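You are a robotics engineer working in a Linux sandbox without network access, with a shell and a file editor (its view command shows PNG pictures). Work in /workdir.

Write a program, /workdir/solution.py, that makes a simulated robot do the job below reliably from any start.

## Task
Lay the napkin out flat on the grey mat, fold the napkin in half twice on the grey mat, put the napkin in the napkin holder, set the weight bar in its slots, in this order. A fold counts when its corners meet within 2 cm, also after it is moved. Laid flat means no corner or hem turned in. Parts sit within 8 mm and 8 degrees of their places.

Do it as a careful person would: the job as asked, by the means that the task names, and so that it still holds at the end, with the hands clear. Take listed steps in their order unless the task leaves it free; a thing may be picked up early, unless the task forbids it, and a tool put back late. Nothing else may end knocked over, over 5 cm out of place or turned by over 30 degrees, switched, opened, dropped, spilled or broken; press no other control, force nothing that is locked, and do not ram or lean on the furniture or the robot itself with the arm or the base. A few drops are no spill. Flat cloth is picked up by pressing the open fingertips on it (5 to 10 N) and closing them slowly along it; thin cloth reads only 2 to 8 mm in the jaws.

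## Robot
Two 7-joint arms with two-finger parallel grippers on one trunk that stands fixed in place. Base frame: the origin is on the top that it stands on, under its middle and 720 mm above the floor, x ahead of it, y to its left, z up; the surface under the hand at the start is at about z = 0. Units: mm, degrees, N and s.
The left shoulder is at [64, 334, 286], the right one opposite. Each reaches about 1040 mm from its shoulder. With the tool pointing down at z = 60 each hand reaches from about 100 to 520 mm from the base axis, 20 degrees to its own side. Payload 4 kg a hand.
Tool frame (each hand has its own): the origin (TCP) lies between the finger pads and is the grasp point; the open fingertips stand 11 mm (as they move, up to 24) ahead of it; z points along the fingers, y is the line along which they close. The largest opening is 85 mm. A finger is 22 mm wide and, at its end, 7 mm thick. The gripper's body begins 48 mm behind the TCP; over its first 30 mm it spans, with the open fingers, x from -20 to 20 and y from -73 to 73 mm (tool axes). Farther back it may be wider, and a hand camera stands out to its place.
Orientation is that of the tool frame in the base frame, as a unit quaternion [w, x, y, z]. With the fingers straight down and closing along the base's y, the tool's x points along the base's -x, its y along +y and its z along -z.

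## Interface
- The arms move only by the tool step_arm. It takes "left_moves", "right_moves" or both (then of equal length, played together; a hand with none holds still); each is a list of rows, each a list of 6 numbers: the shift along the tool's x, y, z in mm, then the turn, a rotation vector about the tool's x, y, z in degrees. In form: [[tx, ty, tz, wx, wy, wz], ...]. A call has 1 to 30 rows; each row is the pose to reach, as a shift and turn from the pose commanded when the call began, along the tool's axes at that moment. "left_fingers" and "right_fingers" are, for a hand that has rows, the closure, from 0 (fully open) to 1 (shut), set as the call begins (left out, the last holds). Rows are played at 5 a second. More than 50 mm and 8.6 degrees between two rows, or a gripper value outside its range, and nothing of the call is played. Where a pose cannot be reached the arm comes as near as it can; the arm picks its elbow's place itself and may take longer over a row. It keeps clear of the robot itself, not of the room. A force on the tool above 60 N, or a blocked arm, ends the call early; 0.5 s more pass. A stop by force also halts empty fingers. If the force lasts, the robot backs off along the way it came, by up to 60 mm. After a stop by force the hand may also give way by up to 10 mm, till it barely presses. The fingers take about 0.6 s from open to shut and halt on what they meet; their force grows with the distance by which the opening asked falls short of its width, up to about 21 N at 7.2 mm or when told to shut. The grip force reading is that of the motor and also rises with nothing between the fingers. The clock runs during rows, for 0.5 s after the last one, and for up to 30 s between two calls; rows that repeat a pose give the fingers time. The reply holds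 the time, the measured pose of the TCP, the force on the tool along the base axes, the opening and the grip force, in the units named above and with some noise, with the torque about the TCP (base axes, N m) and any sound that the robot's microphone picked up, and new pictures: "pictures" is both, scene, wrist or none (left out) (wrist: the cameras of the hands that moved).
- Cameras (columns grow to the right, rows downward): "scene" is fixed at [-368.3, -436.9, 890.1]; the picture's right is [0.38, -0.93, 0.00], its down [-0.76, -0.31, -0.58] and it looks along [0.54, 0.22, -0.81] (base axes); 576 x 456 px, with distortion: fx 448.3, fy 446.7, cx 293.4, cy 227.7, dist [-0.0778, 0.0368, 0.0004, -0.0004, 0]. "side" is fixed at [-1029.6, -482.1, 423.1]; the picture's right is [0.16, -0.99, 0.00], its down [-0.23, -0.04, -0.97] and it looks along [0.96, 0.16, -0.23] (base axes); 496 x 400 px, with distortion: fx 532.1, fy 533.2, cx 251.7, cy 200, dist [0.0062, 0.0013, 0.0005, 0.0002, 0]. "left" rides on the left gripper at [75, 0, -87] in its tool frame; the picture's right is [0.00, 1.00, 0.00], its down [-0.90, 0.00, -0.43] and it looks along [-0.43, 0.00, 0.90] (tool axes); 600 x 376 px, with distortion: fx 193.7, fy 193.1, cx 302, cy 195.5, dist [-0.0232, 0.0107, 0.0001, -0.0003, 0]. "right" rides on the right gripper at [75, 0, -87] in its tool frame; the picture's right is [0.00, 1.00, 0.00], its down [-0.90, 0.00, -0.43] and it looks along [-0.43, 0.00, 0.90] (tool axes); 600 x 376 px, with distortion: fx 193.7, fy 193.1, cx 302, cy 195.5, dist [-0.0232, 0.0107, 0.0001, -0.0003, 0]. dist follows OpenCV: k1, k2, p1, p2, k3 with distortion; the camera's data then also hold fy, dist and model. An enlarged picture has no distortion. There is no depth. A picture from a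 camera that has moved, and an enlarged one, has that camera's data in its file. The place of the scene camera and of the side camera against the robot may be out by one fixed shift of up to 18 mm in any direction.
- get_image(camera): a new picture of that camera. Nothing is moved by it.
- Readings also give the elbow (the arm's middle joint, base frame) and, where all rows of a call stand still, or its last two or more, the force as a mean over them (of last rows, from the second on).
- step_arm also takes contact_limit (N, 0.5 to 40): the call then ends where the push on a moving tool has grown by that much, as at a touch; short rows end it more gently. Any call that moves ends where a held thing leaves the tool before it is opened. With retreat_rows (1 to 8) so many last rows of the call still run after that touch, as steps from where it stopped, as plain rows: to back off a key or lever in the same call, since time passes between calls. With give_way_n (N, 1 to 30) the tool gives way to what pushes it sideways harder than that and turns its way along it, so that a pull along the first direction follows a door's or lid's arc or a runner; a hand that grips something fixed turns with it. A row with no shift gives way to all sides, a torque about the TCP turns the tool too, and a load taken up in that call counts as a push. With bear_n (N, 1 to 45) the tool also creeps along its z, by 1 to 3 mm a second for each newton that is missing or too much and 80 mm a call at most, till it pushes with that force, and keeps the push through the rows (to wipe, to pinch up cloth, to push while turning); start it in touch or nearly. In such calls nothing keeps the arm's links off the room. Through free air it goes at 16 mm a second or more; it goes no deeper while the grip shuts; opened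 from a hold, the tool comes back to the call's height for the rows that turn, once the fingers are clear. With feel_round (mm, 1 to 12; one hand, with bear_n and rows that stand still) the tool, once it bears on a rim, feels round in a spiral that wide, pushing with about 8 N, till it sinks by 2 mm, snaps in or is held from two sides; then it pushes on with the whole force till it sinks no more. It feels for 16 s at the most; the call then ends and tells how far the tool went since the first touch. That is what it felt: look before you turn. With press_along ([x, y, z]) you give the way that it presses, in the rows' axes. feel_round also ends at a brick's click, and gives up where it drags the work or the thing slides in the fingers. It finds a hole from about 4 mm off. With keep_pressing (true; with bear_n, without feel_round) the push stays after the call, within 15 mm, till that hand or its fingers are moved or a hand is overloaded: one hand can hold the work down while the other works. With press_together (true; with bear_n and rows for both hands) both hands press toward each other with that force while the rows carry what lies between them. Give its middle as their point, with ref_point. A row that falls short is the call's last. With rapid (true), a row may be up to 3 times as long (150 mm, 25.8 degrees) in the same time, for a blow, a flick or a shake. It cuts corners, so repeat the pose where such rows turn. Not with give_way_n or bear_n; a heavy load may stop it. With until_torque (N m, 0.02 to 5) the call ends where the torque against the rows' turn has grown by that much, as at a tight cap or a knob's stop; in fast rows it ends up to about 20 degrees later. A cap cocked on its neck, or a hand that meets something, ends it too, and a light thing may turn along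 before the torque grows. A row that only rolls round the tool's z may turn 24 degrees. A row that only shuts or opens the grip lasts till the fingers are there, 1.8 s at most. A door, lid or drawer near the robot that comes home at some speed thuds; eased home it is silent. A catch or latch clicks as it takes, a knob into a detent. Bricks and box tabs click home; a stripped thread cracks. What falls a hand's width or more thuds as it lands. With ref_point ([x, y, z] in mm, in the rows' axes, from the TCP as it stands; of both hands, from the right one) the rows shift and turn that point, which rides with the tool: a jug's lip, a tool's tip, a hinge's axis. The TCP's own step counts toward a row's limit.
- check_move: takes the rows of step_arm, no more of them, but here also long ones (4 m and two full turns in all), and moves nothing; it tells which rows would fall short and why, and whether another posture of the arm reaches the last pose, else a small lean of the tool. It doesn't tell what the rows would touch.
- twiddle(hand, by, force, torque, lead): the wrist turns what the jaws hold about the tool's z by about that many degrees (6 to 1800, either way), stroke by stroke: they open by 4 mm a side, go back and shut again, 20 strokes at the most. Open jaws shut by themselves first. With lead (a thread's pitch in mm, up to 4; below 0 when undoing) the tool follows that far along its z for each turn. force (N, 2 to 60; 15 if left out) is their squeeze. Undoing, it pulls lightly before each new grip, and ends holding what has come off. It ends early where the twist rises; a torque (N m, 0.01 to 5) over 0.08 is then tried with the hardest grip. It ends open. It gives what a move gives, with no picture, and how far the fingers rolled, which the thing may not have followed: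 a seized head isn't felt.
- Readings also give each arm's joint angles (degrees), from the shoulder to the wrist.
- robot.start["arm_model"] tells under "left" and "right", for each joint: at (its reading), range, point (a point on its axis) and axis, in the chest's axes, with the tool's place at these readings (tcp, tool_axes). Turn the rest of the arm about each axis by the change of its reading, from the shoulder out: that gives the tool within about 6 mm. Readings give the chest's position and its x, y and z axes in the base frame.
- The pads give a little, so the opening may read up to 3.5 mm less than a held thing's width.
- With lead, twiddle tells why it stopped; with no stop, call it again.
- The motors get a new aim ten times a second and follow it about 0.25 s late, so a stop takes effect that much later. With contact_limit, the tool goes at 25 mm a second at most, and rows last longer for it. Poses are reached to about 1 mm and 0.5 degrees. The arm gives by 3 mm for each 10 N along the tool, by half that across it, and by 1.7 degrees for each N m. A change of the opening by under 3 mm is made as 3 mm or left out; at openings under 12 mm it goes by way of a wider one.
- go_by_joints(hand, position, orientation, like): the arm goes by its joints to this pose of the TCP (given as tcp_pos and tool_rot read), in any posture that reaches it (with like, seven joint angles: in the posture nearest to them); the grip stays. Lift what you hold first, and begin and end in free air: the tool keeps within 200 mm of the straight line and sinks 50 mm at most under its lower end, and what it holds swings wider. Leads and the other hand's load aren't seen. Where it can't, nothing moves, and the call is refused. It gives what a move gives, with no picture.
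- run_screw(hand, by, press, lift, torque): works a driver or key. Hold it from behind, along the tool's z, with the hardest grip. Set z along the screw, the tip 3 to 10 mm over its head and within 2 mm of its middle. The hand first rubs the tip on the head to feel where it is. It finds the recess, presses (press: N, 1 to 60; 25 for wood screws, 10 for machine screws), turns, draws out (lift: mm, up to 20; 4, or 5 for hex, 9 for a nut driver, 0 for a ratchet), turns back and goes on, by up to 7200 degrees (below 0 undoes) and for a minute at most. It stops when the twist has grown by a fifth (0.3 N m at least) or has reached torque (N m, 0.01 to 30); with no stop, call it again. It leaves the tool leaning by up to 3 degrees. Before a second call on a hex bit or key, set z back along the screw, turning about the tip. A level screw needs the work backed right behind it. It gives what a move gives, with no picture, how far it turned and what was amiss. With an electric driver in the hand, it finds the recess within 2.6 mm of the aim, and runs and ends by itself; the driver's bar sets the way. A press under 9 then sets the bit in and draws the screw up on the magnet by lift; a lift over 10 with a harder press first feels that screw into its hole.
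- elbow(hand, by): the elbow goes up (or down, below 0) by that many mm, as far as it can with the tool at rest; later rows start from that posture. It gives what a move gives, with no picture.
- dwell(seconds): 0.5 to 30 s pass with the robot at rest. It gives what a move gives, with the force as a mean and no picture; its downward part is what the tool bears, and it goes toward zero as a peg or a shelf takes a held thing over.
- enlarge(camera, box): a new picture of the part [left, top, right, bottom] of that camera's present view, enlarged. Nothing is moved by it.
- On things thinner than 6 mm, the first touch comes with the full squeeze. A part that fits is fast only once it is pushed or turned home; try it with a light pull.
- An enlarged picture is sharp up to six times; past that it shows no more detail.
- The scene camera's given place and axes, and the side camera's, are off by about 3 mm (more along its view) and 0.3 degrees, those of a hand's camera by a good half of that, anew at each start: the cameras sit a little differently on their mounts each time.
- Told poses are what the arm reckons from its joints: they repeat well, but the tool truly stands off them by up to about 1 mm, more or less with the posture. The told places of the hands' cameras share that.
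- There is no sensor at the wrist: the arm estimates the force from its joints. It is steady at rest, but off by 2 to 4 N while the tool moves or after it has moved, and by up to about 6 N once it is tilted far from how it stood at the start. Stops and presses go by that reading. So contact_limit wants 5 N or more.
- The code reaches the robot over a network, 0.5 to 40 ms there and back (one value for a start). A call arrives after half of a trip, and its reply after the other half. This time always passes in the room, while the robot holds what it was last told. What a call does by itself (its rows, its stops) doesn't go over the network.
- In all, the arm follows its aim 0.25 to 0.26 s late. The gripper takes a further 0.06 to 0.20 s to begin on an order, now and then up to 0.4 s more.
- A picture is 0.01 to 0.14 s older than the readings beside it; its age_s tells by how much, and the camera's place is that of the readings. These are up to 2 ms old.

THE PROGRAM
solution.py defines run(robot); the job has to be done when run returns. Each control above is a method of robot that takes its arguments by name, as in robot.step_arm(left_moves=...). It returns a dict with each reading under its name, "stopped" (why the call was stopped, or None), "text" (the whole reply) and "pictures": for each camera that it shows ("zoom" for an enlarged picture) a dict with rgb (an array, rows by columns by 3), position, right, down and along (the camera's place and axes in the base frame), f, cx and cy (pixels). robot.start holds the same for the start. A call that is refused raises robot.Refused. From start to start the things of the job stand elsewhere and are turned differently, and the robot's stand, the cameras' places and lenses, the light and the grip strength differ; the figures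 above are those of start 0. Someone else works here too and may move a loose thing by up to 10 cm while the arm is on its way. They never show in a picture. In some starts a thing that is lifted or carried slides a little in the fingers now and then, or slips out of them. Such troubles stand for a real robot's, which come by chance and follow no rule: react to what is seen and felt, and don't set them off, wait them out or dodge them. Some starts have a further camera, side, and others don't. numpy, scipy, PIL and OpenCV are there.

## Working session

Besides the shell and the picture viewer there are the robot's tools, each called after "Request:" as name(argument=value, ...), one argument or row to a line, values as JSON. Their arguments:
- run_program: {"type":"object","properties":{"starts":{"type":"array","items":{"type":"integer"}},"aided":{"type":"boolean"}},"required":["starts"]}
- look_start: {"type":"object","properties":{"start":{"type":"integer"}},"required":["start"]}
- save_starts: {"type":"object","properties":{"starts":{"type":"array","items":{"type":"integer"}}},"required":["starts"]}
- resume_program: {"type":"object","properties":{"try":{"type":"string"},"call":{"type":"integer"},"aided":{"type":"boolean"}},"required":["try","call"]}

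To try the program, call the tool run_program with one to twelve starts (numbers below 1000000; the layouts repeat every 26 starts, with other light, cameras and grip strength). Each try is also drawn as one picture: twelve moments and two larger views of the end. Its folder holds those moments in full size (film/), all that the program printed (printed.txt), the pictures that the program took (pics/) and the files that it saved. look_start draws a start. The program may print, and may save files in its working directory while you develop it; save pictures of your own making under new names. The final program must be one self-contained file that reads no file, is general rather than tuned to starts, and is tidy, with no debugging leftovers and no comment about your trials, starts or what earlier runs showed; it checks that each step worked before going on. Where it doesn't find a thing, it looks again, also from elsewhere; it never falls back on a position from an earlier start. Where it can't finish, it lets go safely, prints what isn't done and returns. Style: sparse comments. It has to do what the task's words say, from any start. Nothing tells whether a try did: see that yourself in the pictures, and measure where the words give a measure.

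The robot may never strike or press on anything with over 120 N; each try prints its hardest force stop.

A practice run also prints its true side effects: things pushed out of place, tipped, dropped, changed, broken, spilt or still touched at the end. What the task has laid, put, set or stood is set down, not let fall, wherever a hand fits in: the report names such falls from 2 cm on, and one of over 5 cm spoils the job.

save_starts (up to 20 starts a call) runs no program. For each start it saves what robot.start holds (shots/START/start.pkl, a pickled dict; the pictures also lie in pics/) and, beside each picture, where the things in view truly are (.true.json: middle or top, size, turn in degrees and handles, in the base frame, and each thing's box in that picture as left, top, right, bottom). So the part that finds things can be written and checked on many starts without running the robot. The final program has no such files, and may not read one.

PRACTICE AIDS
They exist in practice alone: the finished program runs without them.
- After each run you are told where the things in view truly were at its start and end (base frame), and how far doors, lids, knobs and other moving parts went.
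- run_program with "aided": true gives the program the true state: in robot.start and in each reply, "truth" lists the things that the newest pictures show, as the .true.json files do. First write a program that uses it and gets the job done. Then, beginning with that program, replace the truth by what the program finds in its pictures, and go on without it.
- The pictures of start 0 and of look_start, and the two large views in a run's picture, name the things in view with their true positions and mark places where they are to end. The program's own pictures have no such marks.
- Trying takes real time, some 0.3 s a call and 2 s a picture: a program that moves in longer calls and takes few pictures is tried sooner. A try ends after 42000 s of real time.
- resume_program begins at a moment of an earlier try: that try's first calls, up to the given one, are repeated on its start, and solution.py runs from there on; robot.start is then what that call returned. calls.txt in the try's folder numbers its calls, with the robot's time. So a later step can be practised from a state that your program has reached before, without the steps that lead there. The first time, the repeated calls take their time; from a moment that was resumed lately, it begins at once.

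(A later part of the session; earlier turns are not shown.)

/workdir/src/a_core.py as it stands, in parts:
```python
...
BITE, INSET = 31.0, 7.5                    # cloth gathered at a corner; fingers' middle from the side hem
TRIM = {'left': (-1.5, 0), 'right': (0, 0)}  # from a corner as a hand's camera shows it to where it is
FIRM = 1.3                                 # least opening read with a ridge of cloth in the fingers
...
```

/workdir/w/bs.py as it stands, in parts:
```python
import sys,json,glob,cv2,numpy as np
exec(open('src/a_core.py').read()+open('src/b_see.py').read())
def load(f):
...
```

```bash
cd /workdir && cat src/d_job.py
```

```text
def trailing(way, start, back):
    """Poses along a way for a hand that draws the napkin: it turns as the napkin does and leans ahead of it."""
    axle, last = start + AXLE * back, start
    for p in way:
        for q in np.linspace(last, p[:2], 20):
            back = unit(axle - q)
            axle = q + AXLE * back
        last = p[:2]
        lean = Rotation.from_rotvec(25 * at(-left_of(back), 0), degrees=True).as_matrix()
        yield p, lean @ reachable('right', last - 140 * back, heading(back) + 90)


class Job:
    def __init__(self, robot):
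        self.robot = robot
        self.hands = Hands(robot)
        self.cloth = self.plan = self.mat = self.holder = self.bar = None
        self.stripes = {}
        self.folds = self.rounds = self.strip_tries = self.lack = self.seatings = 0
        self.parked = self.stowed = self.tidied = self.done = False
        self.from_far = self.drawn = self.creased = False

    # Looking

    def look(self, place, R=slanted(), **options):
        self.hands.move({'right': [camera_pose(place, R)]}, pictures='wrist', **options)
        return self.hands.picture('right')

    def clear_hands(self):
        """Raises both hands and takes the right one aside, into a posture from which it turns either way."""
        hands = self.hands
        with suppress(Failed):
            hands.shift({hand: (0, 0, max(130 - hands.tip(hand)[2], 0)) for hand in HANDS}, opening=OPENING)
        if hands.tip('left')[2] < 120:
            hands.shift({'left': (0, 100, 130 - hands.tip('left')[2])})
        if np.linalg.norm(hands.tip('left') - hands.tip('right')) < 260:
            hands.shift({'right': (50, -200, max(190 - hands.tip('right')[2], 60))})
        hands.swing('right', ((420, -520, 250), tool(90)), [-28, 20, 0, 90, 0, 70, -70])

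    def survey(self):
        """Looks down on the napkin."""
        hands = self.hands
        self.clear_hands()
        hands.swing('left', camera_pose((380, -60, 520), tool(90, 270, 12)), [40, 15, 0, 70, 0, 90, 50])
        picture = self.robot.enlarge(camera='left', box=[110, 0, 490, 238])['pictures']['zoom']
        if self.mat is None:
            self.mat = locate(picture, MAT, 0, (60, -330), (320, -30), range(-6, 7, 2))[1]
        self.plan = Plan(picture, (-40, -440), (720, 240), 2.0)
        self.cloth = Cloth(self.plan, largest(self.plan.cloth()))
        return self.cloth

    def find_holder(self):
        low, high = (-20, -760), (330, -420)
        for place in ((170, -570, 400), (120, -640, 450), (240, -520, 450)):
            score, centre, yaw = locate(self.look(place, opening=0), HOLDER, RIM, low, high, range(-20, 21, 2))
            if score > 0.3:
                picture = self.look(at(centre, 300))
                _, centre, yaw = locate(picture, HOLDER, RIM, centre - 12, centre + 12, [yaw])
                self.holder = between_posts(picture, centre, yaw), yaw
                return
        raise Failed('the napkin holder was not found')

    # Laying flat

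    def draw_out(self):
        """Drags the far side away from the robot, which brings the near hem within reach and straightens it."""
        cloth, ends = self.cloth, {}
        for hand, side in zip(HANDS, (1, -1)):
            end = cloth.outline[np.argmax(cloth.outline @ (0.6 * cloth.far + 0.8 * side * left_of(cloth.far)))]
            ends[hand] = cloth.inside(end, 20)
        half = min(np.linalg.norm(ends['left'] - ends['right']) + 40, SIDE - 50) / 2
        goals = {hand: ((620, -30 + side * half), tool(0)) for hand, side in zip(HANDS, (1, -1))}
        if ends['left'][1] - ends['right'][1] < 175:
            del ends['left'], goals['left']
        self.hands.drag({hand: (p, reachable(hand, p, 0, free=True)) for hand, p in ends.items()}, goals)

    def take_corners(self, edge, guesses):
        """At each corner one finger pins the cloth while the other pushes the hem up. Gives the hem's length."""
        hands, corners = self.hands, dict(guesses)

        def aim(lacking, attempt):
            bite, inset, tilt = BITE + 1 + attempt, INSET + 1.5 * attempt, 2 + 0.4 * attempt
            goals, ahead = {}, 3 - bite / 2
            hands.hover(edge.goals({hand: corners[hand] for hand in lacking}, ahead), bite + 6)
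            for hand in lacking:
                corners[hand], *hems = hands.corner(hand, corners[hand], edge.out + edge.sides[hand])
                across = min(hems, key=lambda hem: abs(hem @ edge.out))
                turn = np.clip(heading((-across @ edge.sides[hand], across @ edge.out)), -15, 15)
                turn *= np.sign(left_of(edge.out) @ edge.sides[hand])
                out = direction(heading(edge.out) + turn)
                place = corners[hand] + ahead * out + inset * direction(heading(-edge.sides[hand]) + turn)
                goals[hand] = place + TRIM[hand], tool(edge.yaws[hand] + turn, heading(-out), tilt)
            return goals, bite + 6
        hands.gather(HANDS, aim)
        span = np.linalg.norm(hands.tip('left') - hands.tip('right'))
        hands.carry({hand: [(hands.tip(hand) + at(-10 * edge.out, 40), tool(edge.yaws[hand]))] for hand in HANDS}, pace=20)
        if min(map(hands.width, HANDS)) < FIRM:
            raise Failed('a corner slips in the fingers')
        return span + 2 * INSET

    def outer_corner(self, hand, edge, guess, level=1.5):
        """The corner of all layers together."""
        plan, outward = self.hands.plan(hand, guess, level), unit(edge.out + edge.sides[hand])
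        points = plan.xy[plan.cloth() & (np.linalg.norm(plan.xy - guess, axis=-1) < 60)]
        if len(points) < 200:
            raise Unclear('a corner of the napkin is not where it was expected')
        return points[points @ outward > (points @ outward).max() - 1.5].mean(0) + 2 * outward

    def pinch_fold(self, hand, guess, inward, yaw, level):
        """Takes a fold from above, one finger outside it."""
        hands, bite, opening = self.hands, 22, 31
        plan = hands.plan(hand, guess, level)
        grip = plan.edge(plan.cloth(), guess + 15 * inward, -inward) + (bite - opening / 2) * inward
        hands.move({hand: [(at(grip, 35), tool(yaw))]}, opening=opening)
        hands.pinch({hand: (grip, tool(yaw, heading(inward), 3))}, opening)
        hands.check_grip([hand])
        return grip

    def take_short_hem(self, edge):
        """Gets both ends of the strip's right hem between the pads. The hands raise it for one another."""
        hands, onward, far = self.hands, -edge.out, edge.sides['right']
        _, crease, corner, _ = self.cloth.square
        yaw = heading(onward)
        R = tool(yaw + 90, yaw, 47)

        def ramp(p, z, opening):
            return at(p, z + 6) + opening / 2 * R[:, 1] * np.sign(R[2, 1]), R
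        ready = ramp(crease + 75 * far - 70 * onward, 30, 64)
        hands.move({'left': [((330, -100, 120), tool(90))], 'right': [((420, -400, 150), tool(135))]}, opening=70)
        hands.move({'left': [(at(crease + 70 * onward + 6 * far, HOVER), tool(yaw))], 'right': [ready]},
                   pictures='wrist', opening=64)
        grip = self.pinch_fold('left', crease + 50 * onward, far, yaw, 5.0)
        middle = grip + 57 * far + ((crease - grip) @ onward + DEPTH) * onward
        for attempt in range(3):
            start, lifted = middle - (32 + 2 * attempt) * far, at(grip + 3 * far, 55 + 6 * attempt)
            hands.carry({'left': [(at(grip, 30), tool(yaw)), (lifted, tool(yaw, yaw + 180, 18))]}, pace=15)
            hands.move({'right': [ramp(start - 52 * onward, 3, 64)]}, pace=25)
            hands.move({'right': [ramp(start - 7 * onward, 3, 64)]}, pace=15)
            hands.move({'right': [ramp(middle, 2, 44)], 'left': [(at(grip, 28), tool(yaw, yaw + 180, 10))]},
                       opening={'left': 0, 'right': 44}, pace=15)
            hands.move({'right': [ramp(middle, 3, 24)], 'left': [(at(grip - 4 * far, 12), tool(yaw))]},
                       opening={'left': 0, 'right': 24})
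            hands.move({'right': [ramp(middle, 3, 0)]}, opening=0)
            if hands.width('right') > DOUBLE or attempt == 2:
                break
            hands.move({'right': [ramp(middle, 3, 14), ramp(middle - 60 * onward, 3, 14), ready]}, opening=14, pace=12)
            hands.stay(['right'], 1, opening=64)
        hands.stay(['left'], 1, opening=40)
        hands.check_grip(['right'])

        post = middle - 49 * far + 32 * onward
        upright = tool(yaw - 90, yaw - 90, 8)
        hands.move({'left': [(at(grip, 70), tool(yaw)), (at(post + 40 * onward - 18 * far, 125), upright)]}, opening=64)
        hands.carry({'right': [(at(middle + 35 * onward, 60), tool(yaw + 90, yaw + 108, 22))]}, pace=20)
        hands.elbow('right', -30)
        hands.move({'left': [(at(post + 14 * onward - 28 * far, 92), upright), (at(post, 73), upright)]}, pace=25)
        self.note('around')
        hands.stay(['left'], 1, opening=0)
        hands.check_grip(['left'])
        self.note('taken')
        hands.carry({'left': [(at(post - 30 * onward - 10 * far, 18), tool(yaw - 90, yaw, 12))],
                     'right': [ramp(middle, 6, 0)]}, pace=15)
        hands.move({'right': [ramp(middle, 3, 14)]}, opening=14, pictures='wrist')
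        end = edge.place('right', self.outer_corner('right', edge, corner, 3.0), -DEPTH, GRIP - 5)
        hands.move({'right': [ramp(end, 2, 14)]}, pace=12)
        hands.move({'right': [ramp(end, 3, 0)]}, opening=0)
        self.note('held')
        hands.check_grip(HANDS)
        if hands.width('right') < min(hands.width('left') - 0.25, DOUBLE):
            raise Failed('the right hand holds only one layer')

    def note(self, tag):
        pass

    def pinch_side(self, far):
        """Takes the uppermost layer at both ends of a side, whatever its shape. Gives the hands' yaws."""
        hands, yaws = self.hands, {'left': 270, 'right': 90}
        ends = self.cloth.ends(far)

        def aim(lacking, attempt):
            places = {hand: self.cloth.inside(ends[hand], 26 + 5 * attempt) for hand in lacking}
            goals = {hand: (p, reachable(hand, p, yaws[hand])) for hand, p in places.items()}
            hands.hover(goals, 40 + 5 * attempt)
            return goals, 40 + 5 * attempt
        hands.move({'left': [((450, 120, 200), tool(180))]})
        hands.gather(HANDS, aim)
        return yaws

    def shake_out(self):
        """Hangs the napkin by one side and lays it down again. What hung lowest are true corners, to be taken next."""
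        hands, cloth, far = self.hands, self.cloth, self.from_far
        yaws, span = dict.fromkeys(HANDS, 90), SIDE + 2 - 2 * INSET
        self.from_far, self.creased = not far, self.creased or far
        if not far and cloth.lengths[0] > 250 and abs(cloth.far[1]) < 0.4:
            out = -unit(left_of(cloth.square[1] - cloth.square[0]))
            edge = Edge(out, -left_of(out), dict.fromkeys(HANDS, heading(-out) + 90))
            with suppress(Unclear):
                self.take_corners(edge, dict(zip(HANDS, cloth.square[:2])))
        if not any(map(hands.holds, HANDS)):
            yaws = self.pinch_side(far)
        turn, origin = (0, np.array([0, -45])) if far else (ASKEW, np.array([17, -94]))
        edge = Edge(direction(turn), direction(turn + 90), {hand: yaw + turn for hand, yaw in yaws.items()})

        def route(span, *stations):
            hem = {hand: origin + side * (span / 2 + INSET) for hand, side in edge.sides.items()}
            return edge.route(hem, *stations)
        start = (hands.tip('left')[0] + hands.tip('right')[0]) / 2
        held = np.clip(np.linalg.norm(hands.tip('left') - hands.tip('right')), 120, span)
        hands.carry(route(held, (max(start - 60, 330), 190, 0), (270, 400, 15)) if far else
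                    route(held, (min(start + 80, 560), 170, 0), (570, 400, -15)), pace=35)
        span = hands.stretch(span)
        hands.carry(route(span, (285, 330, 12), (350, 305, 0), (475, 160, -10), (590, 55, -18), (645, 39, -18)) if far else
                    route(span, (555, 330, -12), (490, 305, 0), (365, 160, 15), (240, 50, 27), (182, 39, 27)), pace=30)
        hands.stay(HANDS, 1, opening=50)
        hands.shift({hand: (-30 if far else 30, 0, 60) for hand in HANDS})

    def lay_flat(self):
        """Hanging undoes what is turned over; drawing to and fro unrolls what is turned under."""
        cloth = self.cloth
        self.rounds += self.from_far
        if self.from_far and cloth.measures(SIDE, SIDE, 70, 0.8) and abs(cloth.far[1]) < 0.3 and self.rounds % 3:
            self.from_far = False
            self.slide_home()
        elif min(p[0] for p in cloth.ends(self.from_far).values()) < (290 if self.from_far else 230) and not self.drawn:
            self.drawn = True
            self.draw_out()
        else:
            self.drawn = False
            self.shake_out()

    def slide_home(self):
        """Draws the open napkin onto the mat, as near to the robot's feet as it fits."""
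        cloth = self.cloth
        far = direction(ASKEW - 1)
        near_right = (FOOT + 3) * far + (BASES['right'] @ left_of(far) + FOOT + 1) * left_of(far)
        targets = {'left': near_right + SIDE * left_of(far), 'right': near_right}
        tools = {'left': tool(0, 180, 25), 'right': tool(0, 222, 34)}
        starts, ends = {}, {}
        for hand, corner, side in (('left', 0, -1), ('right', 1, 1)):
            starts[hand] = cloth.square[corner] + 40 * cloth.far + 32 * side * left_of(cloth.far), tools[hand]
            ends[hand] = targets[hand] + 40 * far + 32 * side * left_of(far), tools[hand]
        self.hands.drag(starts, ends, pace=15)

    # Folding

    def skew(self):
        """Stretches one diagonal, so that the first fold falls with its upper layer a little to the left."""
        hands, corners = self.hands, self.cloth.square
        excess = np.linalg.norm(corners[0] - corners[2]) - np.linalg.norm(corners[1] - corners[3])
        way = unit(corners[3] - corners[1])
        post, start = corners[1] + 22 * way, corners[3] - 22 * way
        pin = post, reachable('right', post, 0, free=True)
        hands.drag({'left': (start, tool(45)), 'right': pin},
                   {'left': (start + np.clip(20 + 0.64 * excess, 0, 30) * way, tool(45)), 'right': pin}, pace=4)

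    def first_fold(self):
        """Hangs the napkin by its far corners, lays the near half down turned over and the far half on top of it."""
        hands, cloth = self.hands, self.cloth
        self.from_far = True
        for hand, corner, inward in (('left', 3, -left_of(cloth.far)), ('right', 2, left_of(cloth.far))):
            hem = self.plan.edge(self.plan.cloth(), cloth.square[corner] + 30 * (inward - cloth.far), -inward)
            self.stripes[hand] = self.plan.first_stripe(hem, inward)
        span = self.take_corners(Edge(cloth.far, left_of(cloth.far), dict.fromkeys(HANDS, heading(cloth.far) + 90)),
                                 {'left': cloth.square[3], 'right': cloth.square[2]})
        half = np.clip(span + 3, SIDE, SIDE + 5) / 2
< truncated lines 266-373 >
        """The angle by which the trailing napkin lies off the hand's line."""
        (tip, R), distance = self.hands.pose('right'), 140
        back = -unit(R[:2, 1])
        plan = self.hands.plan('right', tip[:2] + distance * back, 6.0, 150)
        offsets = plan.xy[largest(plan.cloth())] - tip[:2]
        band = offsets[np.abs(offsets @ back - distance) < 15] @ left_of(back)
        if len(band) < 100 or abs(np.ptp(band) - SIDE / 2) > 35:
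            return 0.0
        return heading((distance, np.percentile(band, (2, 98)).mean()))

    def put_away(self):
        """Takes the napkin by the middle of its last fold and trails it round to the holder and over its rim."""
        hands, cloth, bite, opening = self.hands, self.cloth, 39, 51
        self.find_holder()
        centre, yaw = self.holder
        inward = left_of(cloth.far)
        hands.move({'right': [((380, -400, 200), tool(90))]})
        hands.hover({'right': (cloth.centre - 80 * inward, tool(heading(inward) + 90))}, opening, 110)
        plan = Plan(hands.picture('right'), cloth.centre - 170, cloth.centre + 170, 10.0, 1.0)
        grip = plan.edge(largest(plan.cloth()), cloth.centre, -inward, 10) + (bite - opening / 2) * inward
        hands.pinch({'right': (grip, tool(heading(inward) + 90, heading(inward), 10))}, opening)
        hands.check_grip(['right'])

        def stations(course, *places):
            # Held by a ridge that wedges the fingers, the napkin comes to lie more to the right.
            goal = centre - 78.5 * direction(yaw) + (7 if hands.width('right') > WEDGED else 1) * direction(yaw + 90)
            return [at(goal + x * direction(course) + y * direction(course + 90), z) for x, y, z in places]
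        way = [at(grip - 8 * inward, 22), at(grip - 45 * inward, 32)]
        way += stations(yaw, (355, 300, 32), (375, 200, 32), (375, -70, 32))
        hands.carry({'right': list(trailing(way, grip, inward))}, pace=30, pictures='wrist')
        swing = [(375 - AXLE * direction(angle)[0], -AXLE * direction(angle)[1], 32) for angle in (90, 67, 45, 22, 0)]
        course = yaw - np.clip(self.drift(), -7, 7)
        rest = stations(course, *swing, (215, 0, 80), (135, 0, 85), (95, 0, 45), (0, 0, 27))
        hands.carry({'right': list(trailing(way + rest, grip, inward))[len(way):]}, pace=30)
        hands.stay(['right'], 1, opening=38)
        self.stowed, self.lack = True, 30
        hands.rise(['right'], 110)
        hands.shift({'right': (60, -100, 40)})

    def napkin_in_holder(self):
        centre, yaw = self.holder
        self.plan = Plan(self.look(at(centre + [115, -20], 300), opening=0), centre - 170, centre + 170, 8.0, 1.0)
        offsets = (self.plan.xy - centre) @ np.array([direction(yaw), direction(yaw + 90)]).T
        return Cloth(self.plan, self.plan.pile() & (np.abs(offsets) < 113).all(-1))

    def tidy(self):
        """Evens the napkin's corners again where carrying has drawn the top layer back."""
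        cloth = self.napkin_in_holder()
        corner, far, inward = cloth.square[2], cloth.far, left_of(cloth.far)
        force, gap = 4.5, np.inf
        for attempt in range(6):
            # The stripes repeat; the length from the hems to the fold tells roughly how much the top layer lacks.
            length = (corner - self.plan.edge(cloth.mask, corner + 50 * inward, -far)) @ far
            guess = corner - np.clip((2 * length - SIDE + self.lack) / 2, 10, 45) * far + 3 * inward
            upper = self.upper_corner(self.plan, guess, inward, -far, 'right')
            short, narrow = (0, 0) if upper is None else np.maximum(((corner - upper) @ far, (upper - corner) @ inward), 0)
            before, gap, self.lack = gap, np.hypot(short, narrow), max(short - 14, 10)
            if gap < 13 or attempt == 5:
                break
            force += gap > before - 2
            start = upper - 30 * far + 72 * inward
            end = start + min(short + 1, 32) * far - min(narrow, 14) * inward
            R = reachable('right', start, heading(far) + 90)
            self.hands.drag({'right': (start, R)}, {'right': (end, R)}, 5, force, 8.0)
            cloth = self.napkin_in_holder()
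        if gap > 24 or not cloth.measures(SIDE / 2, SIDE / 2, 45, 0.75):
            self.fetch()
            raise Failed('the napkin has come undone in the holder')
        self.tidied = True

    def fetch(self):
        """Draws the napkin out of the holder again."""
        hands, grip = self.hands, self.holder[0] + [55, 0]
        goal = {'right': (grip, reachable('right', grip, 90))}
        hands.hover(goal, 51)
        hands.pinch(goal, 51, 8.0)
        hands.carry({'right': [(at(grip, 120), goal['right'][1]), (at(grip + [280, 0], 140), tool(90))]}, pace=25)
        self.stowed, self.folds = False, 0

    # The weight bar

    def find_bar(self):
        """Its middle, its heading and the height of its foot: on the table, or else on the holder."""
        for shape, place in product((BAR, FALLEN_BAR), ((430, -470, 400), (480, -330, 420), (330, -560, 450))):
            picture = self.look(place, slanted(90), opening=0)
            score, centre, along = locate(picture, shape, shape.height, (170, -770), (715, -250), range(0, shape.period, 3))
            if self.stowed and (score < 0.55 or np.abs(centre - self.holder[0]).max() < 110):
                found = self.bar_on_holder(centre if score > 0.55 else self.holder[0])
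                if found is not None:
                    return *found, RIM
            elif score > 0.55:
                return centre, along, 0.0
        raise Unclear('the weight bar was not found')

    def bar_on_holder(self, near):
        """The place of its knob and the bar's heading, or None."""
        centre, yaw = self.holder
        picture = self.look(at(near + [45, 0], 300), opening=0)
        low, high = np.maximum(near - 85, centre - 112), np.minimum(near + 85, centre + 112)
        score, knob, _ = locate(picture, KNOB, RIM + 32, low, high, [0])
        if score < 0.25:
            return None
        return knob, locate(picture, BAR, RIM + 10, knob - 20, knob + 20, yaw + np.arange(45, 136, 3))[2]

    def sight_bar(self, centre, yaw, reach, shape=BAR):
        """How well and where the hand's newest picture shows the bar near a place, and the heading across it."""
        headings = [yaw + turn + side for turn in range(76, 105, 2) for side in range(0, shape.period, 180)]
        score, centre, along = locate(self.hands.picture('right'), shape, shape.height, centre - reach, centre + reach, headings)
        return score, centre, along - 90

    def right_bar(self, centre, across, yaw):
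        """Stands a bar that lies on its side on its feet again."""
        hands = self.hands
        knob, yaw = centre - 19 * direction(across), wrap(across, yaw - 90)
        R = slanted(yaw) if direction(across) @ direction(yaw) < 0 else reachable('right', knob, yaw)
        rolled = Rotation.from_rotvec(55 * at(direction(across + 90), 0), degrees=True).as_matrix() @ R
        place = ROOM + 130 * rolled[:2, 2]

        def route(*stations):
            return {'right': [(at(p, z) + 5 * R[:, 2], R) for p, z, R in stations]}
        hands.move(route((knob, 55, R)), opening=50)
        hands.move(route((knob, 13, R)), pace=8, contact_limit=7.0)
        hands.stay(['right'], 1, opening=0)
        self.check_bar()
        hands.carry(route((knob, 32, R), (place, 32, rolled), (place, 28, rolled)), pace=20)
        hands.stay(['right'], 1, opening=50)

    def take_bar(self, centre, along, level):
        """Grips the knob, closing along the bar. Gives the bar's place, the hand's yaw and the height of the bar's foot."""
        hands = self.hands
        yaw = wrap(along - 90, 110 if centre[0] > 500 else -25 if centre[0] > 400 else -90)
        if level == 0:
            hands.move({'right': [on_knob(centre + 20 * direction(yaw), yaw, 65)]}, opening=50, pictures='wrist')
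            fallen, *lying = self.sight_bar(centre, yaw, 30, FALLEN_BAR)
            upright, centre, yaw = self.sight_bar(centre, yaw, 40)
            if fallen > max(upright, 0.4) + 0.3:
                self.right_bar(*lying, yaw)
                raise Failed('the weight bar had fallen over')
            if upright < 0.4:
                raise Unclear('the weight bar is not where it was expected')
        hands.move({'right': [on_knob(centre, yaw, 2 * level + 30)]}, opening=50)
        if not hands.move({'right': [on_knob(centre, yaw, 0)]}, pace=8, contact_limit=7.0):
            hands.shift({'right': (0, 0, 4)})
        hands.stay(['right'], 1, opening=0, pictures='wrist')
        self.check_bar()
        return centre, yaw, level

    def check_bar(self):
        if not 17 < self.hands.width('right') < 28:
            raise Failed('the weight bar is not in the fingers')

    def carry_bar(self, *stations, pace=28):
        self.hands.carry({'right': [on_knob(*station) for station in stations]}, pace=pace)
        self.check_bar()

    def lower_bar(self, place, yaw, height):
        """Goes down till the bar meets something; gives the height reached."""
        self.hands.move({'right': [on_knob(place, yaw, height)]}, pace=5, contact_limit=7.0)
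        return self.hands.tip('right')[2] - on_knob(place, yaw, 0)[0][2]

    def release_bar(self, place, yaw):
        self.check_bar()
        self.hands.stay(['right'], 1, opening=50)
        self.hands.move({'right': [on_knob(place, yaw, 110)]})

    def shift_bar(self, centre, yaw, level, place, aim):
        """Carries the gripped bar low over the table and lays it down; it is turned where there is room."""
        height, turning = POSTS + 16 if level else 18, np.array([ROOM[0], place[1]])
        turn = [(turning, (yaw + aim) / 2, 18), (turning, aim, 18)] if abs(yaw - aim) > 45 else []
        over = [(centre + [170, 0], yaw, height)] if level else []
        self.carry_bar((centre, yaw, height), *over, *turn, (place, aim, 18))
        self.lower_bar(place, aim, -4)
        self.release_bar(place, aim)

    def park_bar(self):
        """Moves the bar to where neither the leaning hand nor the trailing napkin meets it."""
        centre, along, level = self.find_bar()
        if centre[0] - BAR.size * abs(direction(along)[0]) < PARK[0] - 50:
            self.shift_bar(*self.take_bar(centre, along, level), PARK, 180)
        self.parked = True

    def set_bar(self):
        """The bar is laid before the holder and gripped afresh there, for it may turn in the fingers on a long way."""
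        self.clear_hands()
        self.find_holder()
        slots, aim = self.holder
        across, stage = direction(aim), slots + 200 * direction(aim) - 25 * direction(aim + 90)
        centre, yaw, level = self.take_bar(*self.find_bar())
        if level or np.linalg.norm(centre - stage) > 40 or abs(yaw - aim) > 20:
            self.shift_bar(centre, yaw, level, stage, aim)
            self.tidied = level == 0
            return
        score, seen, seen_yaw = self.sight_bar(centre, yaw, 8)
        if score > 0.4:
            slots, aim = slots + ((centre - seen) @ across - 0.7) * across, aim + yaw - seen_yaw
        self.carry_bar((centre, yaw, 18), (slots + 160 * across, aim, RIM + 18),
                       (slots + 70 * across, aim, POSTS + 16), (slots, aim, POSTS + 16))
        for ahead, aside in ((0, 0), (3, 0), (-3, 0), (0, 3), (0, -3)):
            place = slots + ahead * across + aside * left_of(across)
            self.carry_bar((place, aim, POSTS + 12))
            if self.lower_bar(place, aim, RIM - 6) < RIM + 5:
                self.release_bar(place, aim)
                return self.check_seat()
            self.hands.rise(['right'], on_knob(place, aim, POSTS + 12)[0][2])
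        self.shift_bar(slots, aim, RIM, stage, aim)

    def check_seat(self):
        """The knob has to stand over the middle; a bar that does not show well is seated again, twice at most."""
        centre, yaw = self.holder
        found = self.bar_on_holder(centre)
        shown = locate(self.hands.picture('right'), BAR, RIM + 10, centre - 4, centre + 4, yaw + np.arange(88, 93))[0] > 0.38
        self.seatings += 1
        if found is None or np.linalg.norm(found[0] - centre) > 8 or not (shown or self.seatings > 2):
            raise Failed('the weight bar is not in its slots')
        self.done = True

    # The order of things

    def spread(self, hand):
        """Lays out at length what hangs from one hand."""
        hands = self.hands
        other, side = ('right', 1) if hand == 'left' else ('left', -1)
        hands.stay([other], 1, opening=40)
        hands.move({other: [((450, -90 - 300 * side, 300), hands.pose(other)[1])]})
        tip, R = hands.pose(hand)
        way = (340, -60 + 60 * side, max(tip[2], 140)), (470, -40 + 90 * side, 130), (620, -30 + 140 * side, 45)
        hands.move({hand: [(p, tool(heading(-R[:, 0]))) for p in way]}, pace=30)
        self.from_far = True

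    def let_go(self):
        """Sets down what is still held and takes the hands up."""
        hands = self.hands
        holding = [hand for hand in HANDS if hands.holds(hand)]
        if len(holding) == 1 and self.folds == 0 and hands.tip(holding[0])[2] > 90 and hands.width(holding[0]) < 10:
            self.spread(holding[0])
        if holding:
            hands.rise(holding, 30, contact_limit=8.0)
            hands.stay(holding, 1, opening=50)
        self.clear_hands()

    def next_step(self):
        if self.stowed:
            return self.set_bar() if self.tidied else self.tidy()
        cloth = self.survey()
        if not self.parked:
            self.park_bar()
        elif self.folds == 2 and cloth.packet():
            self.put_away()
        elif self.folds == 1 and cloth.strip() and self.strip_tries < 7:
            self.strip_tries += 1
            if cloth.square[1][0] < BASES['right'][0] + SHOULDER:
                self.draw_strip()
            else:
                self.second_fold()
        elif not cloth.flat():
            self.folds = 0
            self.lay_flat()
        elif cloth.centre[0] > 280:
            self.skew()
            self.survey()
            self.slide_home()
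        else:
            self.first_fold()

    def undone(self):
        steps = (('lay the napkin flat and fold it', self.folds > 0), ('fold it again', self.folds > 1),
                 ('put it in the holder', self.tidied), ('set the weight bar in its slots', self.done))
        return [step for step, done in steps if not done]


def run(robot):
    job, troubles = Job(robot), Counter()
    for _ in range(70):
        try:
            job.next_step()
        except (Failed, robot.Refused) as trouble:
            troubles[str(trouble)] += 1
            with suppress(Failed, robot.Refused):
                job.let_go()
        if job.done:
            return
        if max(troubles.values(), default=0) > 12:
            break
    print('Not done:', '; '.join(job.undone()))
    print('Troubles:', '; '.join(troubles))
```

```bash
cd /workdir && python3 - <<'E'
p='src/a_core.py'
s=open(p).read()
s=s.replace("TRIM = {'left': (-1.5, 0), 'right': (0, 0)}  # from a corner as a hand's camera shows it to where it is","TRIM = {'left': -1.5, 'right': 0.0}        # along x, from a corner as a hand's camera shows it to the grip")
open(p,'w').write(s)
p='src/d_job.py'
s=open(p).read()
s=s.replace("place + TRIM[hand], tool","place + [TRIM[hand], 0], tool")
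open(p,'w').write(s)
E
grep -n TRIM src/*; sh mk.sh && cp solution.py w/final_246.py
```

```text
src/a_core.py:24:TRIM = {'left': -1.5, 'right': 0.0}        # along x, from a corner as a hand's camera shows it to the grip
src/d_job.py:92:                goals[hand] = place + [TRIM[hand], 0], tool(edge.yaws[hand] + turn, heading(-out), tilt)
1285 solution.py
```

Request:
run_program(
  starts=[252,253,254,255,256,257,258,259,260,261,262,263],
)

```text
start 252: the program ran to its end; ended at 365 s after 181 calls; force stops 0; side effects: none; picture: runs/246_start252/film.png
truly, at the start (base frame, mm): napkin middle [263.0, -122.0, 10.0], its own corners [[116.0, 21.0, 1.0], [142.0, -254.0, 1.0], [280.0, -261.0, 6.0], [336.0, 53.0, 28.0]], 55% lying open; grey mat top [182.0, -180.0, 0.0], turned -90.0 degrees; napkin holder top [100.0, -580.0, 4.0], turned -90.0 degrees; weight bar middle [272.0, -606.0, 17.0], turned -97.0 degrees
truly, at the end (base frame, mm): napkin middle [100.0, -582.0, 7.0], its own corners [[184.0, -669.0, 5.0], [184.0, -677.0, 8.0], [187.0, -680.0, 7.0], [186.0, -680.0, 5.0]], 26% lying open; grey mat top [182.0, -180.0, 0.0], turned -90.0 degrees; napkin holder top [100.0, -580.0, 4.0], turned -90.0 degrees; weight bar middle [101.0, -583.0, 35.0], turned -90.0 degrees; napkin holder middle [100.0, -580.0, 21.0], turned -90.0 degrees

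start 253: the program ran to its end; ended at 355 s after 176 calls; force stops 0; side effects: none; picture: runs/246_start253/film.png
truly, at the start (base frame, mm): napkin middle [184.0, -84.0, 11.0], its own corners [[92.0, 95.0, 5.0], [24.0, -170.0, 1.0], [146.0, -222.0, 12.0], [303.0, 55.0, 9.0]], 53% lying open; grey mat top [182.0, -180.0, 0.0], turned -90.0 degrees; napkin holder top [100.0, -580.0, 4.0], turned -90.0 degrees; weight bar middle [279.0, -460.0, 17.0], turned 82.0 degrees; napkin holder middle [100.0, -580.0, 21.0], turned -90.0 degrees
truly, at the end (base frame, mm): napkin middle [104.0, -581.0, 8.0], its own corners [[187.0, -670.0, 5.0], [182.0, -678.0, 9.0], [199.0, -675.0, 8.0], [190.0, -677.0, 6.0]], 27% lying open; grey mat top [182.0, -180.0, 0.0], turned -90.0 degrees; napkin holder top [100.0, -580.0, 4.0], turned -90.0 degrees; weight bar middle [100.0, -580.0, 35.0], turned 90.0 degrees; napkin holder middle [100.0, -580.0, 21.0], turned -90.0 degrees

start 254: the program ran to its end; ended at 422 s after 203 calls; force stops 0; side effects: none; picture: runs/246_start254/film.png
truly, at the start (base frame, mm): napkin middle [206.0, -129.0, 11.0], its own corners [[112.0, 58.0, 1.0], [46.0, -214.0, 1.0], [200.0, -282.0, 4.0], [368.0, 8.0, 4.0]], 58% lying open; grey mat top [182.0, -180.0, 0.0], turned -90.0 degrees; napkin holder top [100.0, -580.0, 4.0], turned -90.0 degrees; weight bar middle [277.0, -476.0, 17.0], turned -90.0 degrees
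truly, at the end (base frame, mm): napkin middle [104.0, -582.0, 8.0], its own corners [[190.0, -674.0, 5.0], [190.0, -669.0, 9.0], [204.0, -668.0, 7.0], [189.0, -673.0, 6.0]], 26% lying open; grey mat top [182.0, -180.0, 0.0], turned -90.0 degrees; napkin holder top [100.0, -580.0, 4.0], turned -90.0 degrees; weight bar middle [99.0, -581.0, 35.0], turned -90.0 degrees; napkin holder middle [100.0, -580.0, 21.0], turned -90.0 degrees

start 255: the program ran to its end; ended at 359 s after 172 calls; force stops 0; side effects: none; picture: runs/246_start255/film.png
truly, at the start (base frame, mm): napkin middle [215.0, -169.0, 11.0], its own corners [[146.0, 22.0, 1.0], [54.0, -237.0, 1.0], [178.0, -331.0, 14.0], [307.0, -50.0, 4.0]], 51% lying open; grey mat top [182.0, -180.0, 0.0], turned -90.0 degrees; napkin holder top [100.0, -580.0, 4.0], turned -90.0 degrees; weight bar middle [275.0, -540.0, 17.0], turned -88.0 degrees; napkin holder middle [100.0, -580.0, 21.0], turned -90.0 degrees
truly, at the end (base frame, mm): napkin middle [101.0, -581.0, 8.0], its own corners [[190.0, -667.0, 5.0], [187.0, -668.0, 10.0], [195.0, -669.0, 9.0], [196.0, -671.0, 5.0]], 26% lying open; grey mat top [182.0, -180.0, 0.0], turned -90.0 degrees; napkin holder top [100.0, -580.0, 4.0], turned -90.0 degrees; weight bar middle [101.0, -582.0, 35.0], turned -90.0 degrees; napkin holder middle [100.0, -580.0, 21.0], turned -90.0 degrees

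start 256: the program ran to its end; ended at 386 s after 196 calls; force stops 0; side effects: none; picture: runs/246_start256/film.png
truly, at the start (base frame, mm): napkin middle [252.0, -140.0, 12.0], its own corners [[91.0, -24.0, 1.0], [150.0, -290.0, 1.0], [294.0, -282.0, 10.0], [325.0, 57.0, 27.0]], 52% lying open; grey mat top [182.0, -180.0, 0.0], turned -90.0 degrees; napkin holder top [100.0, -580.0, 4.0], turned -90.0 degrees; weight bar middle [291.0, -479.0, 17.0], turned -89.0 degrees
truly, at the end (base frame, mm): napkin middle [105.0, -584.0, 8.0], its own corners [[191.0, -669.0, 5.0], [190.0, -676.0, 9.0], [204.0, -674.0, 7.0], [191.0, -678.0, 5.0]], 28% lying open; grey mat top [182.0, -180.0, 0.0], turned -90.0 degrees; napkin holder top [100.0, -580.0, 4.0], turned -90.0 degrees; weight bar middle [99.0, -581.0, 35.0], turned -90.0 degrees; napkin holder middle [100.0, -580.0, 21.0], turned -90.0 degrees

start 257: the program ran to its end; ended at 348 s after 173 calls; force stops 0; side effects: none; picture: runs/246_start257/film.png
truly, at the start (base frame, mm): napkin middle [185.0, -159.0, 10.0], its own corners [[74.0, 9.0, 1.0], [41.0, -262.0, 1.0], [164.0, -279.0, 13.0], [278.0, -26.0, 2.0]], 54% lying open; grey mat top [182.0, -180.0, 0.0], turned -90.0 degrees; napkin holder top [100.0, -580.0, 4.0], turned -90.0 degrees; weight bar middle [272.0, -549.0, 17.0], turned -89.0 degrees
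truly, at the end (base frame, mm): napkin middle [100.0, -584.0, 8.0], its own corners [[187.0, -667.0, 5.0], [177.0, -681.0, 9.0], [192.0, -679.0, 9.0], [186.0, -677.0, 5.0]], 27% lying open; grey mat top [182.0, -180.0, 0.0], turned -90.0 degrees; napkin holder top [100.0, -580.0, 4.0], turned -90.0 degrees; weight bar middle [100.0, -581.0, 35.0], turned -90.0 degrees; napkin holder middle [100.0, -580.0, 21.0], turned -90.0 degrees

start 258: the program ran to its end; ended at 350 s after 175 calls; force stops 0; side effects: none; picture: runs/246_start258/film.png
truly, at the start (base frame, mm): napkin middle [266.0, -130.0, 12.0], its own corners [[101.0, -7.0, 1.0], [161.0, -273.0, 1.0], [314.0, -282.0, 11.0], [296.0, -13.0, 34.0]], 52% lying open; grey mat top [182.0, -180.0, 0.0], turned -90.0 degrees; napkin holder top [100.0, -580.0, 4.0], turned -90.0 degrees; weight bar middle [294.0, -608.0, 17.0], turned -114.0 degrees; napkin holder middle [100.0, -580.0, 21.0], turned -90.0 degrees
truly, at the end (base frame, mm): napkin middle [107.0, -577.0, 9.0], its own corners [[195.0, -662.0, 5.0], [191.0, -670.0, 10.0], [205.0, -666.0, 9.0], [195.0, -671.0, 5.0]], 27% lying open; grey mat top [182.0, -180.0, 0.0], turned -90.0 degrees; napkin holder top [100.0, -580.0, 4.0], turned -90.0 degrees; weight bar middle [100.0, -579.0, 35.0], turned -90.0 degrees; napkin holder middle [100.0, -580.0, 21.0], turned -90.0 degrees

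start 259: the program ran to its end; ended at 343 s after 167 calls; force stops 0; side effects: none; picture: runs/246_start259/film.png
truly, at the start (base frame, mm): napkin middle [247.0, -68.0, 10.0], its own corners [[165.0, 106.0, 1.0], [92.0, -159.0, 2.0], [211.0, -177.0, 2.0], [344.0, 56.0, 4.0]], 53% lying open; grey mat top [182.0, -180.0, 0.0], turned -90.0 degrees; napkin holder top [100.0, -580.0, 4.0], turned -90.0 degrees; weight bar middle [290.0, -459.0, 17.0], turned -103.0 degrees; napkin holder middle [100.0, -580.0, 21.0], turned -90.0 degrees
truly, at the end (base frame, mm): napkin middle [105.0, -580.0, 8.0], its own corners [[186.0, -669.0, 5.0], [186.0, -676.0, 9.0], [200.0, -673.0, 8.0], [188.0, -677.0, 6.0]], 27% lying open; grey mat top [182.0, -180.0, 0.0], turned -90.0 degrees; napkin holder top [100.0, -580.0, 4.0], turned -90.0 degrees; weight bar middle [100.0, -579.0, 35.0], turned -90.0 degrees; napkin holder middle [100.0, -580.0, 21.0], turned -90.0 degrees

start 260: the program ran to its end; ended at 343 s after 169 calls; force stops 0; side effects: none; picture: runs/246_start260/film.png
truly, at the start (base frame, mm): napkin middle [184.0, -89.0, 10.0], its own corners [[99.0, 96.0, 8.0], [20.0, -163.0, 1.0], [156.0, -241.0, 4.0], [326.0, 29.0, 2.0]], 57% lying open; grey mat top [182.0, -180.0, 0.0], turned -90.0 degrees; napkin holder top [100.0, -580.0, 4.0], turned -90.0 degrees; weight bar middle [299.0, -519.0, 17.0], turned -112.0 degrees
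truly, at the end (base frame, mm): napkin middle [109.0, -575.0, 8.0], its own corners [[197.0, -663.0, 5.0], [196.0, -664.0, 9.0], [210.0, -661.0, 8.0], [198.0, -666.0, 6.0]], 26% lying open; grey mat top [182.0, -180.0, 0.0], turned -90.0 degrees; napkin holder top [100.0, -580.0, 4.0], turned -90.0 degrees; weight bar middle [101.0, -580.0, 35.0], turned -90.0 degrees; napkin holder middle [100.0, -580.0, 21.0], turned -90.0 degrees

start 261: the program ran to its end; ended at 349 s after 172 calls; force stops 0; side effects: none; picture: runs/246_start261/film.png
truly, at the start (base frame, mm): napkin middle [239.0, -159.0, 11.0], its own corners [[129.0, 10.0, 8.0], [87.0, -256.0, 1.0], [210.0, -273.0, 13.0], [341.0, -21.0, 1.0]], 53% lying open; grey mat top [182.0, -180.0, 0.0], turned -90.0 degrees; napkin holder top [100.0, -580.0, 4.0], turned -90.0 degrees; weight bar middle [267.0, -630.0, 17.0], turned 90.0 degrees; napkin holder middle [100.0, -580.0, 21.0], turned -90.0 degrees
truly, at the end (base frame, mm): napkin middle [109.0, -576.0, 8.0], its own corners [[198.0, -660.0, 5.0], [194.0, -667.0, 8.0], [211.0, -664.0, 7.0], [199.0, -668.0, 6.0]], 28% lying open; grey mat top [182.0, -180.0, 0.0], turned -90.0 degrees; napkin holder top [100.0, -580.0, 4.0], turned -90.0 degrees; weight bar middle [100.0, -581.0, 35.0], turned 90.0 degrees; napkin holder middle [100.0, -580.0, 21.0], turned -90.0 degrees

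start 262: the program ran to its end; ended at 376 s after 192 calls; force stops 0; side effects: none; picture: runs/246_start262/film.png
truly, at the start (base frame, mm): napkin middle [209.0, -63.0, 10.0], its own corners [[65.0, 79.0, 1.0], [72.0, -196.0, 1.0], [211.0, -198.0, 12.0], [352.0, 112.0, 24.0]], 56% lying open; grey mat top [182.0, -180.0, 0.0], turned -90.0 degrees; napkin holder top [100.0, -580.0, 4.0], turned -90.0 degrees; weight bar middle [273.0, -563.0, 17.0], turned -83.0 degrees; napkin holder middle [100.0, -580.0, 21.0], turned -90.0 degrees
truly, at the end (base frame, mm): napkin middle [99.0, -580.0, 8.0], its own corners [[188.0, -664.0, 5.0], [185.0, -671.0, 9.0], [198.0, -667.0, 9.0], [187.0, -670.0, 5.0]], 26% lying open; grey mat top [182.0, -180.0, 0.0], turned -90.0 degrees; napkin holder top [100.0, -580.0, 4.0], turned -90.0 degrees; weight bar middle [100.0, -582.0, 35.0], turned -90.0 degrees; napkin holder middle [100.0, -580.0, 21.0], turned -90.0 degrees

start 263: the program ran to its end; ended at 403 s after 193 calls; force stops 0; side effects: none; picture: runs/246_start263/film.png
truly, at the start (base frame, mm): napkin middle [221.0, -142.0, 11.0], its own corners [[81.0, -4.0, 1.0], [103.0, -277.0, 1.0], [221.0, -274.0, 2.0], [278.0, 8.0, 2.0]], 53% lying open; grey mat top [182.0, -180.0, 0.0], turned -90.0 degrees; napkin holder top [100.0, -580.0, 4.0], turned -90.0 degrees; weight bar middle [293.0, -529.0, 17.0], turned -82.0 degrees
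truly, at the end (base frame, mm): napkin middle [101.0, -582.0, 8.0], its own corners [[185.0, -673.0, 5.0], [187.0, -671.0, 9.0], [191.0, -672.0, 8.0], [188.0, -677.0, 5.0]], 26% lying open; grey mat top [182.0, -180.0, 0.0], turned -90.0 degrees; napkin holder top [100.0, -580.0, 4.0], turned -90.0 degrees; weight bar middle [100.0, -579.0, 35.0], turned -90.0 degrees; napkin holder middle [100.0, -580.0, 21.0], turned -90.0 degrees
```

```bash
cd /workdir; cat w/sm.py | head -50; python3 w/sm.py 246; ls runs/246_start252; cat runs/246_start*/printed.txt
```

```text
import sys,re,glob,json,numpy as np
f=lambda v:str(np.round(v).astype(int).tolist()).replace(' ','')
for d in sorted(glob.glob('runs/%s_start*'%sys.argv[1]),key=lambda s:int(s.split('start')[1])):
    try: L=open(d+'/log.txt').read().split('\n')
    except Exception: print(d,'no log'); continue
    out=[];tray=False; H=np.array([100,-530 if int(d.split('start')[1])%26==5 else -580])
    for l in L:
        if 'TRAY' in l: tray=True
        m=re.search(r'TRUE folds (\d).*?top ([\d.]+) mid (\[.*?\]).*spread ([\d.]+) (\[.*)',l)
        if m:
            c=np.array(json.loads(m[5]),float)
            if m[1]=='1': out.append('F1 R%s L%s'%(f((c[2]-c[1])[:2]),f((c[3]-c[0])[:2])))
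            if m[1]=='2': out.append('T%.0f@%s'%(float(m[4]),f(json.loads(m[3])[:2]-H)) if tray else 'F2 s%.0f'%float(m[4]))
            if m[1]=='0': out.append(re.search(r'open ([\d.]+)',l)[1].lstrip('0'))
            tray=False
        if 'LETGO' in l: out.append('!'+l[9:50])
        if '  X ' in l and 'X hold' not in l and 'BAR False' not in l: out.append(l[4:])
    print(d.split('start')[1]+':',' '.join(out))
runs/246_start252 no log
runs/246_start253 no log
runs/246_start254 no log
runs/246_start255 no log
runs/246_start256 no log
runs/246_start257 no log
runs/246_start258 no log
runs/246_start259 no log
runs/246_start260 no log
runs/246_start261 no log
runs/246_start262 no log
runs/246_start263 no log
calls.txt
film
film.png
pics
printed.txt
solution.py
```

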